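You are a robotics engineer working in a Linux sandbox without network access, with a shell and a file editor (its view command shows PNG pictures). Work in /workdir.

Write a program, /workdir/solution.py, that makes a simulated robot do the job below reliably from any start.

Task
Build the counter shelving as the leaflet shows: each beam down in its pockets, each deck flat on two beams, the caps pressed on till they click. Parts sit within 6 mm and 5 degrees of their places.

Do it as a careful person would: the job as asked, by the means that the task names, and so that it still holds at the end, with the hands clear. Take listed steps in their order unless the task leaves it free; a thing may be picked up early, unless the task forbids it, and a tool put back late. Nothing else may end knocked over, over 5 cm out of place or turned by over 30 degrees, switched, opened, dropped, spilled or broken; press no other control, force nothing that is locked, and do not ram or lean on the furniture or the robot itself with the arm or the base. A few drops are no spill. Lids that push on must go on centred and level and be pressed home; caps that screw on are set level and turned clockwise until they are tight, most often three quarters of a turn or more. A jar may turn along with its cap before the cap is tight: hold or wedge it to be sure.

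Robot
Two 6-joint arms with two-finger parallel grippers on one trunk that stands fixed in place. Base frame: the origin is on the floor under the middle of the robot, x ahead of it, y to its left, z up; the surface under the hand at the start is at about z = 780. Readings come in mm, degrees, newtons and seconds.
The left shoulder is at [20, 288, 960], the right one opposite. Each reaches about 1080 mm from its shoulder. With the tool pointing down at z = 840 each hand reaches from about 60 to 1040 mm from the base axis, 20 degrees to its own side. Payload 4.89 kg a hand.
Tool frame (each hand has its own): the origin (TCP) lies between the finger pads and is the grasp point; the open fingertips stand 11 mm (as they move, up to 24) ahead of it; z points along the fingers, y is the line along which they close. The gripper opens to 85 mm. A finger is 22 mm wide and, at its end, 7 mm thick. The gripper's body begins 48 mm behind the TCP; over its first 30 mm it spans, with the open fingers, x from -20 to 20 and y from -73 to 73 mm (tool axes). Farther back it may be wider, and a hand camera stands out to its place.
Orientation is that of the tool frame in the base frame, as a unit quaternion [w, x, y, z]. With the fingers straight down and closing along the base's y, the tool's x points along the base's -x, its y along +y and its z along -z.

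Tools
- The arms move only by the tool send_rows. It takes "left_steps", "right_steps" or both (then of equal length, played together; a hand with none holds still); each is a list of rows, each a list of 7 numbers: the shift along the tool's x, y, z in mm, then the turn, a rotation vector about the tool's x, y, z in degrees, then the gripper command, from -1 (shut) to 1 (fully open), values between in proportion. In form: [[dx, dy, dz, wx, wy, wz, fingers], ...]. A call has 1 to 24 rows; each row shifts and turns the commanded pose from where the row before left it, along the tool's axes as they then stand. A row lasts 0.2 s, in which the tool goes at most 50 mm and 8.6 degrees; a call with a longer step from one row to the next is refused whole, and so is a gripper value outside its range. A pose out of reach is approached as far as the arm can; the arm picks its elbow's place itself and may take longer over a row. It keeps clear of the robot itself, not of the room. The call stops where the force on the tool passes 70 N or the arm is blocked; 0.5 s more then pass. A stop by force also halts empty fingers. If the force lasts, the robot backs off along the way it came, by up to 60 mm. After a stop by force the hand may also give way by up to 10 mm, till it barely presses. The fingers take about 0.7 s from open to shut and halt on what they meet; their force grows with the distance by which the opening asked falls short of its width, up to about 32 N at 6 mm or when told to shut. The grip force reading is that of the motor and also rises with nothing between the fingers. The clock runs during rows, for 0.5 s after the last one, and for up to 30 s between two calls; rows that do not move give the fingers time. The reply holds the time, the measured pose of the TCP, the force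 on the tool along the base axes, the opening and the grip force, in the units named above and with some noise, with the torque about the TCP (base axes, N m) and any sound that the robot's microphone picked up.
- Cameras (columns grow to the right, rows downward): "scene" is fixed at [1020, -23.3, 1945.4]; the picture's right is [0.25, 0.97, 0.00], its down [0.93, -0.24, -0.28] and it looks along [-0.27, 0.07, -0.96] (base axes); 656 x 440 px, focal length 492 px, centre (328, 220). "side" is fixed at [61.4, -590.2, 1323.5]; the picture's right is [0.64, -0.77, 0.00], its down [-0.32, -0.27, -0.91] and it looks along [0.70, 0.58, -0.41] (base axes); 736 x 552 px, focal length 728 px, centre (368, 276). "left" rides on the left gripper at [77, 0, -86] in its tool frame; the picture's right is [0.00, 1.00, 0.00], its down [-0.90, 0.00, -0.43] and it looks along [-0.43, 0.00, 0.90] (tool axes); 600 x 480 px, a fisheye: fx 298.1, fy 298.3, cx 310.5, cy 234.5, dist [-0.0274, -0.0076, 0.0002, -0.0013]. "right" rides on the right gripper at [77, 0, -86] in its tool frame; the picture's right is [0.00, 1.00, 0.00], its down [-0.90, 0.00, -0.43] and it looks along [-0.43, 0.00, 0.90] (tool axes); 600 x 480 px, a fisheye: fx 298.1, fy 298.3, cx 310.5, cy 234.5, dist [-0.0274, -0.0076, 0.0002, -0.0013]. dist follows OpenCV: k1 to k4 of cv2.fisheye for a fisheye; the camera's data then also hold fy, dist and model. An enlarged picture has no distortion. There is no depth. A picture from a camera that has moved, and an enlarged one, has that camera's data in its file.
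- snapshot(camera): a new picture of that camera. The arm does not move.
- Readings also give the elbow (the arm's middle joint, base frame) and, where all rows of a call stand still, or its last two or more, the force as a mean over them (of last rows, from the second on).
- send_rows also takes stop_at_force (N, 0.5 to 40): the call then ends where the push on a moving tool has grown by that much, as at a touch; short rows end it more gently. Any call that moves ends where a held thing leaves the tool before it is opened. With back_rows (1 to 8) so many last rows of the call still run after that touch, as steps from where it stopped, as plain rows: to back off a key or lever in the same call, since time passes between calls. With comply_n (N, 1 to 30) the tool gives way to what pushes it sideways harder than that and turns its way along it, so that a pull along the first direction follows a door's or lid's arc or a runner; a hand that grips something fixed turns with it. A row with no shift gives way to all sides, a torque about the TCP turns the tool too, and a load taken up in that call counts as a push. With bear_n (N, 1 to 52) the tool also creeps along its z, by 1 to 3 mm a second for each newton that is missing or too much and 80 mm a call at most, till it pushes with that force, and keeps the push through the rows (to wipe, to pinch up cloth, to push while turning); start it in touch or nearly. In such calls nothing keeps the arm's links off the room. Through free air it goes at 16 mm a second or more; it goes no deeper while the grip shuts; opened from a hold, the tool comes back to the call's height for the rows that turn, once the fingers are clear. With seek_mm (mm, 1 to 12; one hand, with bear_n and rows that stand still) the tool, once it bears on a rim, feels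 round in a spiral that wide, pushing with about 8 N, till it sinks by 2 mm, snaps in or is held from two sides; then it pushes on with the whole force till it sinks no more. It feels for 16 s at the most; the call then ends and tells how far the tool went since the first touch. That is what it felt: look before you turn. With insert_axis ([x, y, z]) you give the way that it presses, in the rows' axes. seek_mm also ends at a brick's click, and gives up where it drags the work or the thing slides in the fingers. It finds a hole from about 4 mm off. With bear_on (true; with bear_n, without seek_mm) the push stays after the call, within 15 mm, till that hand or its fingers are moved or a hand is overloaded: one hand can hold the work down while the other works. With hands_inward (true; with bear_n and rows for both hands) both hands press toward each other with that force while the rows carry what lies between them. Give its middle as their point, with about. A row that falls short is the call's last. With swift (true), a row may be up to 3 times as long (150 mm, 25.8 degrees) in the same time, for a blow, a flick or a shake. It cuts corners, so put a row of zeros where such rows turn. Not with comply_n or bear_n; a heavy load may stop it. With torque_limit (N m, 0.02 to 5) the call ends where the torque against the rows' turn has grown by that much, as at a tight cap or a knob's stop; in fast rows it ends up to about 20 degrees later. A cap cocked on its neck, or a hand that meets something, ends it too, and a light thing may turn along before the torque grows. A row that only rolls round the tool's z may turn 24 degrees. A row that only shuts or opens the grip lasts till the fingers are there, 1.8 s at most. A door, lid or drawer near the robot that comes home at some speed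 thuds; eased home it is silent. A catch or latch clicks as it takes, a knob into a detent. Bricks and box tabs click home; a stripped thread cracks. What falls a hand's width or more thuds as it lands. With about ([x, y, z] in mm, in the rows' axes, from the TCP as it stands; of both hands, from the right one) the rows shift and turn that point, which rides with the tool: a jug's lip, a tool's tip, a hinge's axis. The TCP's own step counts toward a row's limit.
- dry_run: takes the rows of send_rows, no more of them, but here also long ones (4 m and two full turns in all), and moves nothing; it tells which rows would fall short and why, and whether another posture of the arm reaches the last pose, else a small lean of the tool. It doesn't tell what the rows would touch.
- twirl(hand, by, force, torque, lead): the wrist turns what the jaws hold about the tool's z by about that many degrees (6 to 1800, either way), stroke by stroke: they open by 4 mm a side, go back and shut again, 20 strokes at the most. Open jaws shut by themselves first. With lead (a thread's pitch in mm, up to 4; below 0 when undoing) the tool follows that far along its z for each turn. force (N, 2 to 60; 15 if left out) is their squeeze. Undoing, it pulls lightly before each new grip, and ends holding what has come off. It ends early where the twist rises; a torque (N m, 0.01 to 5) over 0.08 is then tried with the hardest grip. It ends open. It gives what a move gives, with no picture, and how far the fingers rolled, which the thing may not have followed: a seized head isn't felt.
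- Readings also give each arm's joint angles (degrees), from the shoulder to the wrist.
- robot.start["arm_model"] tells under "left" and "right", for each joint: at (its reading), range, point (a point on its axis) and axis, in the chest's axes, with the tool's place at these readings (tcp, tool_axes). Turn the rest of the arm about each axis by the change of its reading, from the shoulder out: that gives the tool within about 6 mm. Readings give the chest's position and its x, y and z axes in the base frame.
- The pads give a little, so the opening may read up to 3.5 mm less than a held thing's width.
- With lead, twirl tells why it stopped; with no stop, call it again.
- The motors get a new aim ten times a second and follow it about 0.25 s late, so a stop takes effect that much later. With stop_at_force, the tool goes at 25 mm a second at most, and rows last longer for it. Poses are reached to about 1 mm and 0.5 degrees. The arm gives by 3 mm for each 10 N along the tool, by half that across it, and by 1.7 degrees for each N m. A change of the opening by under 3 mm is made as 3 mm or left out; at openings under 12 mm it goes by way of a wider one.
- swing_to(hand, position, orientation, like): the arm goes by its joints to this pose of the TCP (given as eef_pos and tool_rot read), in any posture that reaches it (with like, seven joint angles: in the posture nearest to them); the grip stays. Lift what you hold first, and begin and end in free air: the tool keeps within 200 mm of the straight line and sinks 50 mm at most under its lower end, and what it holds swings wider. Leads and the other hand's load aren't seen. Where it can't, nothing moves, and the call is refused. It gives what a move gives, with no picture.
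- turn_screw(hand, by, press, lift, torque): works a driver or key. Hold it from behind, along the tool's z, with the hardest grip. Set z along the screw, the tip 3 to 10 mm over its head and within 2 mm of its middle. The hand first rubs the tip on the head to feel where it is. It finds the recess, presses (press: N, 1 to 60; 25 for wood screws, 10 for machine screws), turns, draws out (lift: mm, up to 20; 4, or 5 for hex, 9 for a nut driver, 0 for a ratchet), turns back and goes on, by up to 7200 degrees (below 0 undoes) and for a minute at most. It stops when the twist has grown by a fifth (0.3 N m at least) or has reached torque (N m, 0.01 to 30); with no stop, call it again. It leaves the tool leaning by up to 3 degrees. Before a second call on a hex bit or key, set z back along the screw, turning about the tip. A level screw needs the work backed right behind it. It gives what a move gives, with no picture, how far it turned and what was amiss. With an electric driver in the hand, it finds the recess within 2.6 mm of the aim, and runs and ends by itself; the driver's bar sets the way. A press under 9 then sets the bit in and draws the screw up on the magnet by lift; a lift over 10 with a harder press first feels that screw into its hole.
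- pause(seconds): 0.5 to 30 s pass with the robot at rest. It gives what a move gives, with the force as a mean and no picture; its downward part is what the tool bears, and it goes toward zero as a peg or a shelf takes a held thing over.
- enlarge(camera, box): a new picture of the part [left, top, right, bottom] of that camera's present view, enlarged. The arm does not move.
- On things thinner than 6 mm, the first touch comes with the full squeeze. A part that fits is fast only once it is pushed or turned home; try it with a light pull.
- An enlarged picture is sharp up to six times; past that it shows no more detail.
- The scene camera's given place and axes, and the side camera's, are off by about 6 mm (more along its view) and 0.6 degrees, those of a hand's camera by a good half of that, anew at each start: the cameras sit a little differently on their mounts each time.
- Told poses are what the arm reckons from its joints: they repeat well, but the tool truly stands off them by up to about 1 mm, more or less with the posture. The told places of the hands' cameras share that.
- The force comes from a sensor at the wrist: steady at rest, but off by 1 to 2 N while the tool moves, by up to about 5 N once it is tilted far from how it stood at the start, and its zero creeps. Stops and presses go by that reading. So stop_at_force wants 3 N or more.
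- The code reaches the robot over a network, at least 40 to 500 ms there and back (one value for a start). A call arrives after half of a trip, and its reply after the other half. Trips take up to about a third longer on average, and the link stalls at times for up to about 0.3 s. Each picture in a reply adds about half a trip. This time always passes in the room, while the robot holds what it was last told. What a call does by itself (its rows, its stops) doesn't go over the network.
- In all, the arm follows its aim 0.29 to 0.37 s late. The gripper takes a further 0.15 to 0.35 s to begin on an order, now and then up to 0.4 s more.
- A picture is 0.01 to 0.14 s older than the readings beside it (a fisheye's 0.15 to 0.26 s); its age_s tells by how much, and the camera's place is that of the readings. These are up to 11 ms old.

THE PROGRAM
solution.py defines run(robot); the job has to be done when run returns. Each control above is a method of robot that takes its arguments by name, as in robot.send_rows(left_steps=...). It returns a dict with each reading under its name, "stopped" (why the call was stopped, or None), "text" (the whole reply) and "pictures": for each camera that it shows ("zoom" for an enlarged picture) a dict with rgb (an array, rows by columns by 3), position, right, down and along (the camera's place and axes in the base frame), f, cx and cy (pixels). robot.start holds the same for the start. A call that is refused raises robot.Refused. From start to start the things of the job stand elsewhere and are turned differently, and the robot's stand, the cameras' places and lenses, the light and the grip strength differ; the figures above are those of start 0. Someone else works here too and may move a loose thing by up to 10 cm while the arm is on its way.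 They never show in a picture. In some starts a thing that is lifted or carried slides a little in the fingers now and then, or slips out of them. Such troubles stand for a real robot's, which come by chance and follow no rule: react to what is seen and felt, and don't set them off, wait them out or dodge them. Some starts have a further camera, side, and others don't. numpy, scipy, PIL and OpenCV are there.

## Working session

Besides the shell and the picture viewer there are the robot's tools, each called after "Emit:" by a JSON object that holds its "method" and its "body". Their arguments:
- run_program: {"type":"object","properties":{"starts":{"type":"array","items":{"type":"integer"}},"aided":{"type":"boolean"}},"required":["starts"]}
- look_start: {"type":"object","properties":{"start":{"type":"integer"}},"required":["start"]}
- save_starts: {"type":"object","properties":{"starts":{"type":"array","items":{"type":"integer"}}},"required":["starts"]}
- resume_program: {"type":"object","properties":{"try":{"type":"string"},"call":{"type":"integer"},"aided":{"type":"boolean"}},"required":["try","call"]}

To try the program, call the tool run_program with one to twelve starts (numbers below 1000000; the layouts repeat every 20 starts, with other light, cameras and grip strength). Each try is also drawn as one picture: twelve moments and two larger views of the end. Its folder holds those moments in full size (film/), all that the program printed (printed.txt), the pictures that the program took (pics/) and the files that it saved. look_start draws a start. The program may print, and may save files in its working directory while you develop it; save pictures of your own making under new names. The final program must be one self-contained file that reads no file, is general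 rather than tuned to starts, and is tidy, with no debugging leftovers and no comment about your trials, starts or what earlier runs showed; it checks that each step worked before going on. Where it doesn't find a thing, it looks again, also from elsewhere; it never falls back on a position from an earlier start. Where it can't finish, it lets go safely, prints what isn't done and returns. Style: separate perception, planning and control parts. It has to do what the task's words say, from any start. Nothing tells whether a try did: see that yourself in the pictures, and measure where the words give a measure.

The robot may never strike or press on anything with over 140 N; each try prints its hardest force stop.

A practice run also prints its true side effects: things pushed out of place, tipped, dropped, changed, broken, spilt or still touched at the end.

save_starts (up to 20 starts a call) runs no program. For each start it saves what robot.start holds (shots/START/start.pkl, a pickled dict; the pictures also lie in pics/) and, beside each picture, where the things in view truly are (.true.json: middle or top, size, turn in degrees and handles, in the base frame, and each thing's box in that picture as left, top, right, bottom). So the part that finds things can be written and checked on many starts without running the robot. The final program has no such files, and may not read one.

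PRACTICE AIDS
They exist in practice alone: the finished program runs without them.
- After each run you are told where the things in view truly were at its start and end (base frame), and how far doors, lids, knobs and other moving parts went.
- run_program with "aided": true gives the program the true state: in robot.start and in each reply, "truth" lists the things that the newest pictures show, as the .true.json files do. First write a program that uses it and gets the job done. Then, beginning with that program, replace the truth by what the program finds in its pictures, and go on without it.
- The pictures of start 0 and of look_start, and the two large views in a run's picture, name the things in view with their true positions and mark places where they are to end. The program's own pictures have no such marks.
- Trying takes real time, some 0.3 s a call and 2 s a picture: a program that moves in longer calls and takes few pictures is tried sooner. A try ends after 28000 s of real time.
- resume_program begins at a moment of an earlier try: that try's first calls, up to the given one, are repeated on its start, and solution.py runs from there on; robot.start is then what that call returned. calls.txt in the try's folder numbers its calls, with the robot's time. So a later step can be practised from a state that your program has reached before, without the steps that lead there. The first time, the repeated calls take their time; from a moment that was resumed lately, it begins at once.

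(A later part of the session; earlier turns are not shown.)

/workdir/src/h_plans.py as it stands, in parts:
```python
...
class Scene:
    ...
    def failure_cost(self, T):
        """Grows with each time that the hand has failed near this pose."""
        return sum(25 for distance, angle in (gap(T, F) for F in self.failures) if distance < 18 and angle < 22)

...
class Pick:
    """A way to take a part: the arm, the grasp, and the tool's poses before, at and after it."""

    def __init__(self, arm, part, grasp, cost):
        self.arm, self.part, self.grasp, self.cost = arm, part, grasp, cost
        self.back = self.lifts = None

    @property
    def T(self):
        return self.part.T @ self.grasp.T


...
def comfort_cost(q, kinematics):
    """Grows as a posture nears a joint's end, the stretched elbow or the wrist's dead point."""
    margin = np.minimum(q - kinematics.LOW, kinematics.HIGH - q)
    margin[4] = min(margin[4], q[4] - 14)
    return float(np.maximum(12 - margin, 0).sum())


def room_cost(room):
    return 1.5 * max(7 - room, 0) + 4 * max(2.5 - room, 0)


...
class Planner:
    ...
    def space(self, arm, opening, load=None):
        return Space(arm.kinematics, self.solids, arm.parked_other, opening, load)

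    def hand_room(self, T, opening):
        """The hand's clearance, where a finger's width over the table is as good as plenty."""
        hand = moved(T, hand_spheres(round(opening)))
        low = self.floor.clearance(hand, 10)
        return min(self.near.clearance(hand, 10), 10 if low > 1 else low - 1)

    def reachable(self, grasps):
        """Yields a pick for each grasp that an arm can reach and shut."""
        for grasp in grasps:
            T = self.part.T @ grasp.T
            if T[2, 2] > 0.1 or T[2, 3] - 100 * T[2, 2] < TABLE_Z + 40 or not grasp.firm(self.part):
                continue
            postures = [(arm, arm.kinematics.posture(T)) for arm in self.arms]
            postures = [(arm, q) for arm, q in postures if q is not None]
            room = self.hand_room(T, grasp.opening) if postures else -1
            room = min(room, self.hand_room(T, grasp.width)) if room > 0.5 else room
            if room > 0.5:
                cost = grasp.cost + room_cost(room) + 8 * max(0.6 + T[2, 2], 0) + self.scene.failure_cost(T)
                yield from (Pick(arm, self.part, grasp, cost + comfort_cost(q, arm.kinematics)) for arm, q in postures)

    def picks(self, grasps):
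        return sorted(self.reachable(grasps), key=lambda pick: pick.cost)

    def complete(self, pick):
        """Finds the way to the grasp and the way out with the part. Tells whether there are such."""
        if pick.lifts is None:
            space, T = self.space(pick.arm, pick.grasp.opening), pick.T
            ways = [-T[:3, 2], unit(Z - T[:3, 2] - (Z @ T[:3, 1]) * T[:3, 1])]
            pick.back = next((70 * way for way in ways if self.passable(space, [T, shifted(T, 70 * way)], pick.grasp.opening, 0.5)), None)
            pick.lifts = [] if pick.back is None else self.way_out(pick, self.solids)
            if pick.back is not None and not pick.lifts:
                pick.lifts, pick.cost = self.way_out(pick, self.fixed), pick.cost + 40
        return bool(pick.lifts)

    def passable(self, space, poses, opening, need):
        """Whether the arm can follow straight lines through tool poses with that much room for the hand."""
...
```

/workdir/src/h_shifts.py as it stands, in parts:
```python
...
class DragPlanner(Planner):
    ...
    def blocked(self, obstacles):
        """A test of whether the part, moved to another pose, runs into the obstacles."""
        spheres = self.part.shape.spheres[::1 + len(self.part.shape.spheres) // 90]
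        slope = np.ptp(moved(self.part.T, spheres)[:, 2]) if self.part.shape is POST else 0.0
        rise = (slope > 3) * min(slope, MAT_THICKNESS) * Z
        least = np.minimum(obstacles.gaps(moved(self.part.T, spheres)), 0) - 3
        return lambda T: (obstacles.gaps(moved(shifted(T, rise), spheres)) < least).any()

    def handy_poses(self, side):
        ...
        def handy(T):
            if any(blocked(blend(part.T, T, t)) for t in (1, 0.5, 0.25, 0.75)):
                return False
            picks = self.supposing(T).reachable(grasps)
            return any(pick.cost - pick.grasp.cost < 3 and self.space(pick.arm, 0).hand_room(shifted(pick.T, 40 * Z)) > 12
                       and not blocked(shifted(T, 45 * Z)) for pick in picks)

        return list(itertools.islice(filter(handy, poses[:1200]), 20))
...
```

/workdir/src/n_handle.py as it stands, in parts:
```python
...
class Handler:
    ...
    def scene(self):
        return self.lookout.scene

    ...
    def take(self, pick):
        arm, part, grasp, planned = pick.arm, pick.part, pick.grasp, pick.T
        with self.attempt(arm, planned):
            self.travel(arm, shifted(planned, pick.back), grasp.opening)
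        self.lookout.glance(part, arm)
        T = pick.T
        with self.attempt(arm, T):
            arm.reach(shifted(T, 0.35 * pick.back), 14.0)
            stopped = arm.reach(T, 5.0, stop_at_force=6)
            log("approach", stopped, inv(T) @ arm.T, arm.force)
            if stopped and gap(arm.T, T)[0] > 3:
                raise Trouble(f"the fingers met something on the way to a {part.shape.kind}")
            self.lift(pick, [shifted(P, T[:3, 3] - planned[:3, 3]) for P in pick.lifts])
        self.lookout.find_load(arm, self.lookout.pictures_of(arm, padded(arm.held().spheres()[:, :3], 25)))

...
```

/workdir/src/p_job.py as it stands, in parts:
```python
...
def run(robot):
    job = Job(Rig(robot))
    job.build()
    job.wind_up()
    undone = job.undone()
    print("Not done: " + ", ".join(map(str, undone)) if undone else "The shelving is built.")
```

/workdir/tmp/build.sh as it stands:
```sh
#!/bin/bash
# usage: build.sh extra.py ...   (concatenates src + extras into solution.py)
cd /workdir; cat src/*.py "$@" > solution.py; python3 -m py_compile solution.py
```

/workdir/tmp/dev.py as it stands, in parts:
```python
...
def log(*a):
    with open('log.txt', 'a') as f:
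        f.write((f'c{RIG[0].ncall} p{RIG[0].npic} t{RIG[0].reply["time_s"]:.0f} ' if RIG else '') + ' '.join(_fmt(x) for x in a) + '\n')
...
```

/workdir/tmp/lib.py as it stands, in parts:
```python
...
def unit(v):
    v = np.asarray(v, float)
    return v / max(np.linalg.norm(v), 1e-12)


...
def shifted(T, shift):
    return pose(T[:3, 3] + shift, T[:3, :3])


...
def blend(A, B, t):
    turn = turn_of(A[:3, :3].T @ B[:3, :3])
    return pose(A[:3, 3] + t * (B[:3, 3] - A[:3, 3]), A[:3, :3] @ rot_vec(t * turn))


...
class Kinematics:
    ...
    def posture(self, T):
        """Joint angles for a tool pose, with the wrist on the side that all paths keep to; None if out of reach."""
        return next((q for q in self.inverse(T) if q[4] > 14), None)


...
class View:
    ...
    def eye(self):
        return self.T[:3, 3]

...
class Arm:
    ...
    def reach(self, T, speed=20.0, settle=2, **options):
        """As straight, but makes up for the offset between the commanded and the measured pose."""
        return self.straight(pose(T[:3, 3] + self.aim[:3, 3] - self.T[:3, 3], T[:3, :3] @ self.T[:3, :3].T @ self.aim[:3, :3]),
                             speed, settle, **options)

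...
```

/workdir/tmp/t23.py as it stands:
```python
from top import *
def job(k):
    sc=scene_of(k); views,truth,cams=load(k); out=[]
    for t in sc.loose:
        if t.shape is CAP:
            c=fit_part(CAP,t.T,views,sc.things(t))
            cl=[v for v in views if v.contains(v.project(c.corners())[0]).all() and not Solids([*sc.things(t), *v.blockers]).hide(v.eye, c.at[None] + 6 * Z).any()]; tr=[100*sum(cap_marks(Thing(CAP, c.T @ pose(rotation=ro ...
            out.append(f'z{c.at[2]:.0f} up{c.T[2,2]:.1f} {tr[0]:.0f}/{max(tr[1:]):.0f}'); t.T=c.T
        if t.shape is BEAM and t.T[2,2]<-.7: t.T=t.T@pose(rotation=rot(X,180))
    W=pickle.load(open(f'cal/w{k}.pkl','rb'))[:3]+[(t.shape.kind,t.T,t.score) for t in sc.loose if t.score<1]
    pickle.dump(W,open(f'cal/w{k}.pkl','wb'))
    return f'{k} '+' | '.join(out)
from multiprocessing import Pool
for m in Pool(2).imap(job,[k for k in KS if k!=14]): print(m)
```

View /workdir/tmp/m1.png

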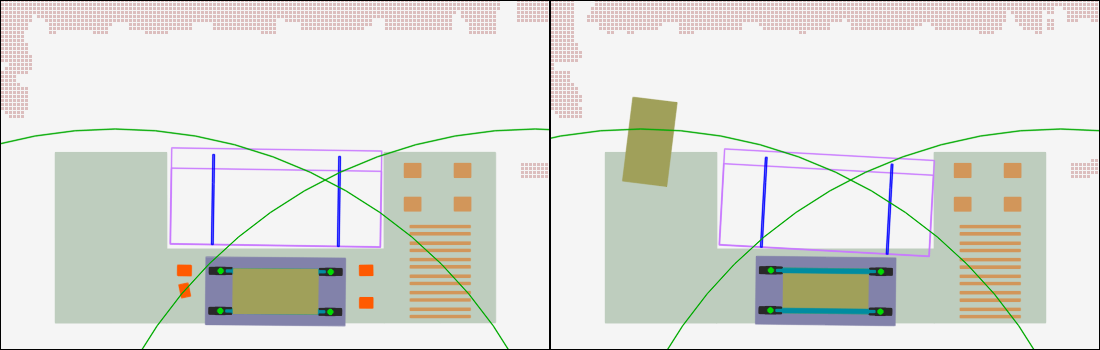

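```bash
cd /workdir; python3 - <<'E'
p='src/h_plans.py'; s=open(p).read()
s=s.replace('''    """A way to take a part: the arm, the grasp, and the tool's poses before, at and after it."""

    def __init__(self, arm, part, grasp, cost):
        self.arm, self.part, self.grasp, self.cost = arm, part, grasp, cost
''','''    """A way to take a part: the arm, the grasp, the fingers' opening, and the tool's ways to it and out with it."""

    def __init__(self, arm, part, grasp, opening, cost):
        self.arm, self.part, self.grasp, self.opening, self.cost = arm, part, grasp, opening, cost
''')
i=s.index("            room = self.hand_room(T, grasp.opening) if postures else -1"); j=s.index("    def picks(self")
s=s[:i]+'''            shut = self.hand_room(T, grasp.width) if postures else -1
            if shut > 0.5:
                cost, opening = min((room_cost(min(shut, self.hand_room(T, grasp.opening - less))) + 1.5 * less, grasp.opening - less)
                                    for less in (0, 8))
                cost += grasp.cost + 8 * max(0.6 + T[2, 2], 0) + self.scene.failure_cost(T)
                yield from (Pick(arm, self.part, grasp, opening, cost + comfort_cost(q, arm.kinematics)) for arm, q in postures if cost < 1e3)

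'''+s[j:]
s=s.replace("    return 1.5 * max(7 - room, 0) + 4 * max(2.5 - room, 0)\n","    return 1.5 * max(7 - room, 0) + 4 * max(2.5 - room, 0) if room > 0.5 else math.inf\n")
i=s.index("            space, T = self.space(pick.arm, pick.grasp.opening), pick.T"); j=s.index("            pick.lifts = [] if pick.back is None")
s=s[:i]+'''            space, T = self.space(pick.arm, pick.opening), pick.T
            within = np.eye(3) - np.outer(T[:3, 1], T[:3, 1])
            ways = [unit(within @ side - T[:3, 2]) for side in (0 * Z, Z, 0.6 * T[:3, 0], -0.6 * T[:3, 0])]
            backs = (far * way for far in (70, 35) for way in ways)
            pick.back = next((back for back in backs if self.passable(space, [T, shifted(T, back)], pick.opening, 0.5)), None)
'''+s[j:]
open(p,'w').write(s)
p='src/h_shifts.py'; s=open(p).read()
s=s.replace('''            return any(pick.cost - pick.grasp.cost < 3 and self.space(pick.arm, 0).hand_room(shifted(pick.T, 40 * Z)) > 12
                       and not blocked(shifted(T, 45 * Z)) for pick in picks)
''','''            return any(pick.cost - pick.grasp.cost < 3 and self.hand_room(shifted(pick.T, 40 * Z), pick.opening) > 9
                       and pick.arm.kinematics.posture(shifted(pick.T, 70 * Z)) is not None for pick in picks)
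''').replace('''            if any(blocked(blend(part.T, T, t)) for t in (1, 0.5, 0.25, 0.75)):''','''            if any(blocked(blend(part.T, T, t)) for t in (1, 0.5, 0.25, 0.75)) or blocked(shifted(T, 45 * Z)):''')
open(p,'w').write(s)
p='src/n_handle.py'; s=open(p).read()
s=s.replace("arm, part, grasp, planned = pick.arm, pick.part, pick.grasp, pick.T","arm, part, planned = pick.arm, pick.part, pick.T").replace("grasp.opening","pick.opening")
s=s.replace("arm.reach(shifted(T, 0.35 * pick.back), 14.0)","arm.reach(shifted(T, 28 * unit(pick.back)), 14.0)")
open(p,'w').write(s)
E
cd tmp; export OMP_NUM_THREADS=1; python3 t23.py >/dev/null; time python3 plan2.py 0 5 | sed 's/np.float64//g'; time python3 plan1.py 2>&1 | tail -3
```

```text
== 0 missing [0, 0, 0, 0] beams [] caps []
 br5 br12 dl5 br10 br11 dl5 br12 br13 dl5 cr3 cr3 cl24 cl3  82s
== 5 missing [0, 0, 0, 0] beams [] caps []
 br14 br14 dl5 br11 br11 dl5 br10 br13 dl5 cl3 cr2 cr3 cr3  88s
    raise value
TypeError: Planner.__init__() takes 4 positional arguments but 5 were given
real	1m28.532s
user	2m48.672s
sys	0m0.982s

real	0m0.690s
user	0m0.606s
sys	0m0.096s
```

```bash
cd /workdir
tmp/build.sh tmp/dev.py; python3 -m pyflakes solution.py 2>/dev/null | head
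```

```text
(no output)
```

Emit:
{"method": "run_program", "body": {"starts": [0,13]}}

```text
start 0: the program ran to its end; ended at 1822 s after 821 calls; force stops 0; side effects: none; picture: runs/026_start0/film.png
truly, at the start (base frame, mm): shelving post middle [956.0, -131.0, 794.0], turned -108.0 degrees; shelving post middle [980.0, 3.0, 789.0], turned -117.0 degrees; shelving post middle [726.0, -234.0, 821.0], turned 72.0 degrees; shelving post middle [866.0, -162.0, 825.0], turned 68.0 degrees; shelving beam middle [781.0, -230.0, 799.0], turned -90.0 degrees; shelving beam middle [747.0, -230.0, 799.0], turned -90.0 degrees; shelving beam middle [854.0, -363.0, 791.0], turned 0.0 degrees; shelving beam middle [681.0, -230.0, 799.0], turned -90.0 degrees; shelving beam middle [648.0, -230.0, 799.0], turned -90.0 degrees; shelving beam middle [615.0, -230.0, 799.0], turned -90.0 degrees; shelving deck middle [649.0, 425.0, 806.0], turned -90.0 degrees; shelving deck middle [765.0, 425.0, 806.0], turned -90.0 degrees; shelving deck middle [953.0, 409.0, 803.0], turned -142.0 degrees; post cap middle [660.0, 281.0, 797.0], turned 12.0 degrees; post cap middle [700.0, 282.0, 797.0], turned -90.0 degrees; post cap middle [635.0, -82.0, 797.0], turned -90.0 degrees
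truly, at the end (base frame, mm): shelving post middle [617.0, -10.0, 921.0], turned 90.0 degrees; shelving post middle [620.0, 210.0, 921.0], turned 89.0 degrees; shelving post middle [699.0, 209.0, 921.0], turned -90.0 degrees; shelving post middle [697.0, -11.0, 921.0], turned -90.0 degrees; shelving beam middle [618.0, 100.0, 1019.0], turned 89.0 degrees; shelving beam middle [698.0, 100.0, 1019.0], turned -91.0 degrees; shelving beam middle [698.0, 100.0, 869.0], turned 89.0 degrees; shelving beam middle [618.0, 101.0, 944.0], turned -91.0 degrees; shelving beam middle [618.0, 101.0, 869.0], turned -91.0 degrees; shelving beam middle [698.0, 100.0, 944.0], turned 89.0 degrees; shelving deck middle [658.0, 100.0, 1042.0], turned -91.0 degrees; shelving deck middle [659.0, 100.0, 967.0], turned -91.0 degrees; shelving deck middle [658.0, 100.0, 892.0], turned -90.0 degrees; post cap middle [617.0, -10.0, 1043.0], turned 89.0 degrees; post cap middle [620.0, 209.0, 1043.0], turned -90.0 degrees; post cap middle [699.0, 209.0, 1043.0], turned -90.0 degrees
The shelving is built.

start 13: the program ran to its end; ended at 2422 s after 1156 calls; force stops 0; side effects: stamp tipped; stamp was pushed out of place; picture: runs/026_start13/film.png
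truly, at the start (base frame, mm): shelving post middle [974.0, -208.0, 913.0], turned -74.0 degrees; shelving post middle [918.0, -393.0, 795.0], turned 128.0 degrees; shelving post middle [1036.0, -100.0, 789.0], turned 44.0 degrees; shelving post middle [811.0, -186.0, 816.0], turned -122.0 degrees; shelving beam middle [830.0, -280.0, 799.0], turned -90.0 degrees; shelving beam middle [797.0, -280.0, 799.0], turned -90.0 degrees; shelving beam middle [764.0, -280.0, 799.0], turned -90.0 degrees; shelving beam middle [731.0, -280.0, 799.0], turned -90.0 degrees; shelving beam middle [698.0, -280.0, 799.0], turned -90.0 degrees; shelving beam middle [665.0, -280.0, 799.0], turned -90.0 degrees; shelving deck middle [699.0, 375.0, 806.0], turned -90.0 degrees; shelving deck middle [815.0, 375.0, 806.0], turned -90.0 degrees; shelving deck middle [968.0, 360.0, 803.0], turned 166.0 degrees; post cap middle [624.0, 246.0, 790.0], turned 78.0 degrees; post cap middle [698.0, 236.0, 797.0], turned -88.0 degrees; post cap middle [680.0, -131.0, 797.0], turned -102.0 degrees
truly, at the end (base frame, mm): shelving post middle [747.0, -61.0, 921.0], turned -91.0 degrees; shelving post middle [669.0, 160.0, 921.0], turned 89.0 degrees; shelving post middle [667.0, -60.0, 921.0], turned 89.0 degrees; shelving post middle [749.0, 160.0, 921.0], turned 89.0 degrees; shelving beam middle [668.0, 50.0, 1019.0], turned 90.0 degrees; shelving beam middle [748.0, 50.0, 869.0], turned -90.0 degrees; shelving beam middle [668.0, 52.0, 944.0], turned -90.0 degrees; shelving beam middle [748.0, 50.0, 1019.0], turned -91.0 degrees; shelving beam middle [748.0, 50.0, 944.0], turned 89.0 degrees; shelving beam middle [668.0, 49.0, 869.0], turned -90.0 degrees; shelving deck middle [708.0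, 49.0, 967.0], turned -91.0 degrees; shelving deck middle [708.0, 50.0, 892.0], turned -90.0 degrees; shelving deck middle [976.0, 419.0, 803.0], turned -149.0 degrees; post cap middle [624.0, 246.0, 790.0], turned 78.0 degrees; post cap middle [698.0, 236.0, 797.0], turned -88.0 degrees; post cap middle [680.0, -131.0, 797.0], turned -102.0 degrees
Not done: deck of level 3, rear left cap, rear right cap, front left cap, front right cap
```

```bash
cd /workdir
cat > tmp/sum.sh <<'E'
#!/bin/bash
# usage: sum.sh RUNDIR  : short account of a run
grep -e MOVE -e TROUBLE -e LOST -e STAGE -e found -e peek -e gone -e reply /workdir/runs/$1/log.txt | grep -v -e 'stopped: .*by more than' | sed -e 's/\.[0-9]* / /g' -e 's/\.[0-9]*\]/]/g' -e 's/ p[0-9]* t[0-9]*//' | cut -c1-${2:-120}; grep CHECKP /workdir/runs/$1/log.txt | tail -1
E
chmod +x tmp/sum.sh; grep reply runs/026_start0/log.txt | cut -d' ' -f4- | sed 's/[0-9]\+/N/g' | sort | uniq -c | sort -rn | cut -c1-230 | head; tmp/sum.sh 026_start0 | grep -v reply; echo; tmp/sum.sh 026_start13 | grep -v reply
```

```text
      4    reply [heard: snap] [heard]
c28 found post 4
c28 found beam 6
c28 found deck 3
c28 found cap 4
c33 MOVE Pick post [726 -234 821 61 -84 -81] right 7 [0 21 2 90 90 -52]
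c63 MOVE Pick post [866 -162 825 53 -88 -78] right 78 [5 20 -3 92 71 -71]
c80 TROUBLE the right hand met something
c84 MOVE Pick post [867 -162 825 56 -85 -84] right 17 [-0 21 -21 80 80 -61]
c121 MOVE Pick post [956 -131 794 57 -79 -83] right 77 [5 20 -3 92 71 -71]
c168 TROUBLE the front left post doesn't go in
c194 MOVE Drag post [977 3 789 -79 -48 50] right 90 [976 -89 789 -86 -24 26]
c217 MOVE Drag post [978 -85 789 -87 -24 26] right 90 [976 33 789 -87 -18 21]
c239 MOVE Drag post [977 34 789 -87 -23 25] right 90 [975 -152 789 -89 -1 3]
c267 MOVE Pick post [965 -100 789 15 -116 -117] right 84 [5 20 -25 67 51 -87]
c275 STAGE [740 -420 787 69 69 69]
c286 MOVE Pick post [740 -419 787 69 68 69] right 9 [0 20 -2 98 98 -44]
c320 MOVE Pick beam [854 -363 791 -1 0 -0] right 5 [-6 -0 19 -0 -168 -0]
c360 MOVE Pick beam [649 -228 800 -3 -3 90] right 14 [-6 0 25 -0 -168 -0]
c403 MOVE Pick deck [952 408 790 -0 3 37] left 4 [0 0 32 127 127 0]
c433 MOVE Pick beam [614 -230 798 1 1 90] right 16 [5 0 25 -0 -168 -0]
c476 MOVE Pick beam [681 -230 799 -0 -1 90] right 12 [5 0 25 -0 -168 -0]
c518 MOVE Pick deck [765 424 794 0 -0 90] left 4 [0 0 32 127 127 0]
c551 MOVE Pick beam [748 -231 798 -3 -3 90] right 18 [-15 0 24 0 140 0]
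c590 MOVE Pick beam [780 -230 798 -0 -1 90] right 13 [9 0 25 -0 -156 -0]
c629 MOVE Pick deck [649 425 794 0 -0 90] left 4 [0 0 32 127 127 0]
c658 MOVE Pick cap [635 -82 796 -1 0 90] right 3 [-12 0 21 0 150 0]
c693 MOVE Pick cap [700 -82 796 -0 0 90] right 2 [-6 0 21 0 165 0]
c733 MOVE Pick cap [700 281 797 -2 0 89] left 5 [0 12 21 110 110 -29]
c784 MOVE Pick cap [660 280 797 0 -2 12] left 2 [0 0 19 0 180 0]
c819 p295 t1812 CHECKPOINT built 17 real 2378 cpu 271

c28 found post 4
c28 found beam 6
c28 found deck 3
c28 found cap 4
c33 MOVE Pick post [811 -184 817 49 -101 -79] right 15 [0 21 59 90 -90 52]
c65 MOVE Pick post [973 -206 914 -0 -0 106] right 10 [0 21 2 90 90 -52]
c98 MOVE Pick post [918 -391 795 51 91 102] right 51 [0 21 40 58 58 -75]
c130 MOVE Drag post [1035 -98 791 85 36 33] right 91 [1046 -231 791 78 54 51]
c154 found post [[[1041 -103 790] 0]]
c158 MOVE Drag post [1040 -104 791 85 35 33] right 91 [1052 -237 791 78 54 51]
c186 found post [[[1038 -165 790] 0]]
c191 MOVE Drag post [1038 -165 790 88 22 19] right 90 [1033 -341 790 90 3 0]
c225 found post [[[1018 -339 788] 0]]
c229 MOVE Drag post [1018 -339 788 -11 122 -122] right 90 [1062 -362 788 -12 -120 120]
c256 found post [[[1070 -364 788] 0]]
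c261 MOVE Drag post [1070 -364 787 89 -5 -5] right 90 [1017 -370 787 88 -18 -19]
c282 MOVE Pick post [1016 -367 789 89 -17 -17] right 9 [0 21 2 90 90 -52]
c298 TROUBLE the right hand met something
c302 MOVE Pick post [1017 -367 787 88 -17 -18] right 16 [0 21 -15 90 90 -52]
c339 MOVE Pick beam [796 -278 799 -1 -1 90] right 19 [6 0 25 179 0 18]
c380 MOVE Pick beam [697 -268 814 -0 4 90] right 4 [-12 -0 17 180 0 0]
c389 TROUBLE the fingers didn't shut on a beam
c393 MOVE Pick beam [697 -266 810 -2 6 89] right 8 [-6 -0 19 -0 -168 -0]
c439 TROUBLE the shelving isn't where it was
c439 STAGE [740 -423 791 0 0 0]
c450 MOVE Pick beam [664 -278 798 -0 -1 90] right 22 [6 0 25 179 0 18]
c493 MOVE Pick deck [814 374 794 0 0 89] left 4 [0 0 32 127 127 0]
c529 MOVE Pick beam [740 -422 792 0 0 -0] right 2 [5 0 19 -0 -168 -0]
c571 MOVE Pick beam [764 -278 799 -2 -2 90] right 19 [-5 0 25 179 0 18]
c610 MOVE Pick deck [698 376 794 -0 -0 89] left 4 [0 0 32 127 127 0]
c643 MOVE Pick beam [731 -278 800 -3 -3 90] right 13 [-9 0 25 0 156 0]
c684 MOVE Pick beam [829 -278 800 -2 -2 90] right 12 [9 0 25 -0 -156 -0]
c723 MOVE Drag deck [967 360 790 5 0 166] left 90 [972 419 790 5 -0 141]
c749 found deck [[[967 359 791] 0]]
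c753 MOVE Drag deck [967 361 790 5 0 166] left 90 [964 427 790 4 -0 137]
c779 found deck [[[967 359 791] 0]]
c783 MOVE Drag deck [968 361 790 5 0 167] left 90 [965 415 790 5 -0 141]
c808 found deck [[[966 359 790] 0]]
c812 MOVE Drag deck [966 358 791 5 -2 165] left 90 [965 256 791 -5 0 -159]
c828 MOVE Drag deck [966 359 790 6 -1 165] left 90 [977 441 790 5 -2 145]
c853 found deck [[[979 379 791] 0]]
c857 MOVE Drag deck [979 379 790 -0 3 4] left 90 [977 318 790 -1 3 36]
c883 found deck [[[979 378 791] 0]]
c887 MOVE Drag deck [980 378 790 -0 4 3] left 90 [978 317 790 -1 4 35]
c913 found deck [[[981 377 790] 0]]
c917 MOVE Drag deck [981 378 789 0 3 2] left 90 [979 317 789 -1 3 35]
c941 found deck [[[981 377 790] 0]]
c945 MOVE Drag deck [981 376 791 0 3 2] left 90 [941 361 791 0 3 10]
c968 found deck [[[981 377 790] 0]]
c972 MOVE Drag deck [981 376 791 0 3 2] left 90 [941 361 791 0 3 10]
c995 found deck [[[981 377 789] 0]]
c999 MOVE Drag deck [981 376 791 0 3 2] left 90 [941 361 791 0 3 10]
c1022 found deck [[[981 377 790] 0]]
c1026 MOVE Drag deck [982 376 790 0 3 3] left 90 [949 456 790 -0 4 34]
c1053 found deck [[[980 381 791] 0]]
c1057 MOVE Drag deck [980 381 790 0 3 5] left 90 [978 318 790 -0 3 37]
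c1072 MOVE Drag deck [981 381 790 3 3 5] left 90 [978 319 790 2 4 37]
c1097 found deck [[[981 379 791] 0]]
c1101 MOVE Drag deck [981 379 791 1 3 5] left 90 [941 364 791 1 3 12]
c1124 found deck [[[981 380 790] 0]]
c1128 MOVE Drag deck [980 380 790 0 3 4] left 90 [959 467 790 -0 3 35]
c1155 found deck [[[975 420 790] 0]]
c1155 p382 t2418 CHECKPOINT built 12 real 3047 cpu 462
```

```bash
cd /workdir; ls; ls src tmp runs | head -150; wc -l src/*.py
```

```text
__pycache__
pics
runs
shots
solution.py
src
start0
tmp
runs:
002_start0
003_start7
005_start0
006_start0
007_start0
007_start19
008_start0
008_start7
009_start0
009_start1
009_start2
009_start3
009_start4
009_start5
009_start6
009_start7
009_start8
009_start9
010_start10
010_start11
010_start12
010_start13
010_start14
010_start15
010_start16
010_start17
010_start18
010_start19
011_start0
012_start0
013_start0
014_start0
015_start18
016_start18
017_start18
018_start18
019_start18
020_start18
021_start18
022_start18
023_start18
024_start18
025_start18
026_start0
026_start13

src:
a_geometry.py
b_kinematics.py
c_shapes.py
d_camera.py
e_fit.py
f_find.py
g_paths.py
h_plans.py
h_shifts.py
i_views.py
k_arm.py
m_watch.py
n_handle.py
p_job.py

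tmp:
ba0.py
ba1.py
build.sh
cal
chk.py
data.py
dev.py
e1.py
e2.py
e3.py
e4.py
e5.py
e6.py
e7.py
epi.pkl
exp_base.py
kin0.py
lib.py
lib.sh
m1.png
m2.png
m3.png
m_007_start0.png
m_007_start19.png
mont.py
plan0.py
plan1.py
plan2.py
plan2.txt
show.sh
sum.sh
t1.py
t10.py
t11.py
t12.py
t13.py
t14.py
t15.py
t16.py
t17.py
t18.py
t19.py
t2.py
t20.py
t21.py
t22.py
t23.py
t24.py
t3.py
t4.py
t5.py
t6.py
t7.py
t8.py
t9.py
top.py
v1.py
v2.py
v3.py
v4.py
x.sh
    73 src/a_geometry.py
    66 src/b_kinematics.py
   344 src/c_shapes.py
   113 src/d_camera.py
   181 src/e_fit.py
   331 src/f_find.py
   151 src/g_paths.py
   402 src/h_plans.py
   167 src/h_shifts.py
    63 src/i_views.py
   192 src/k_arm.py
   229 src/m_watch.py
   226 src/n_handle.py
   122 src/p_job.py
  2660 total
```

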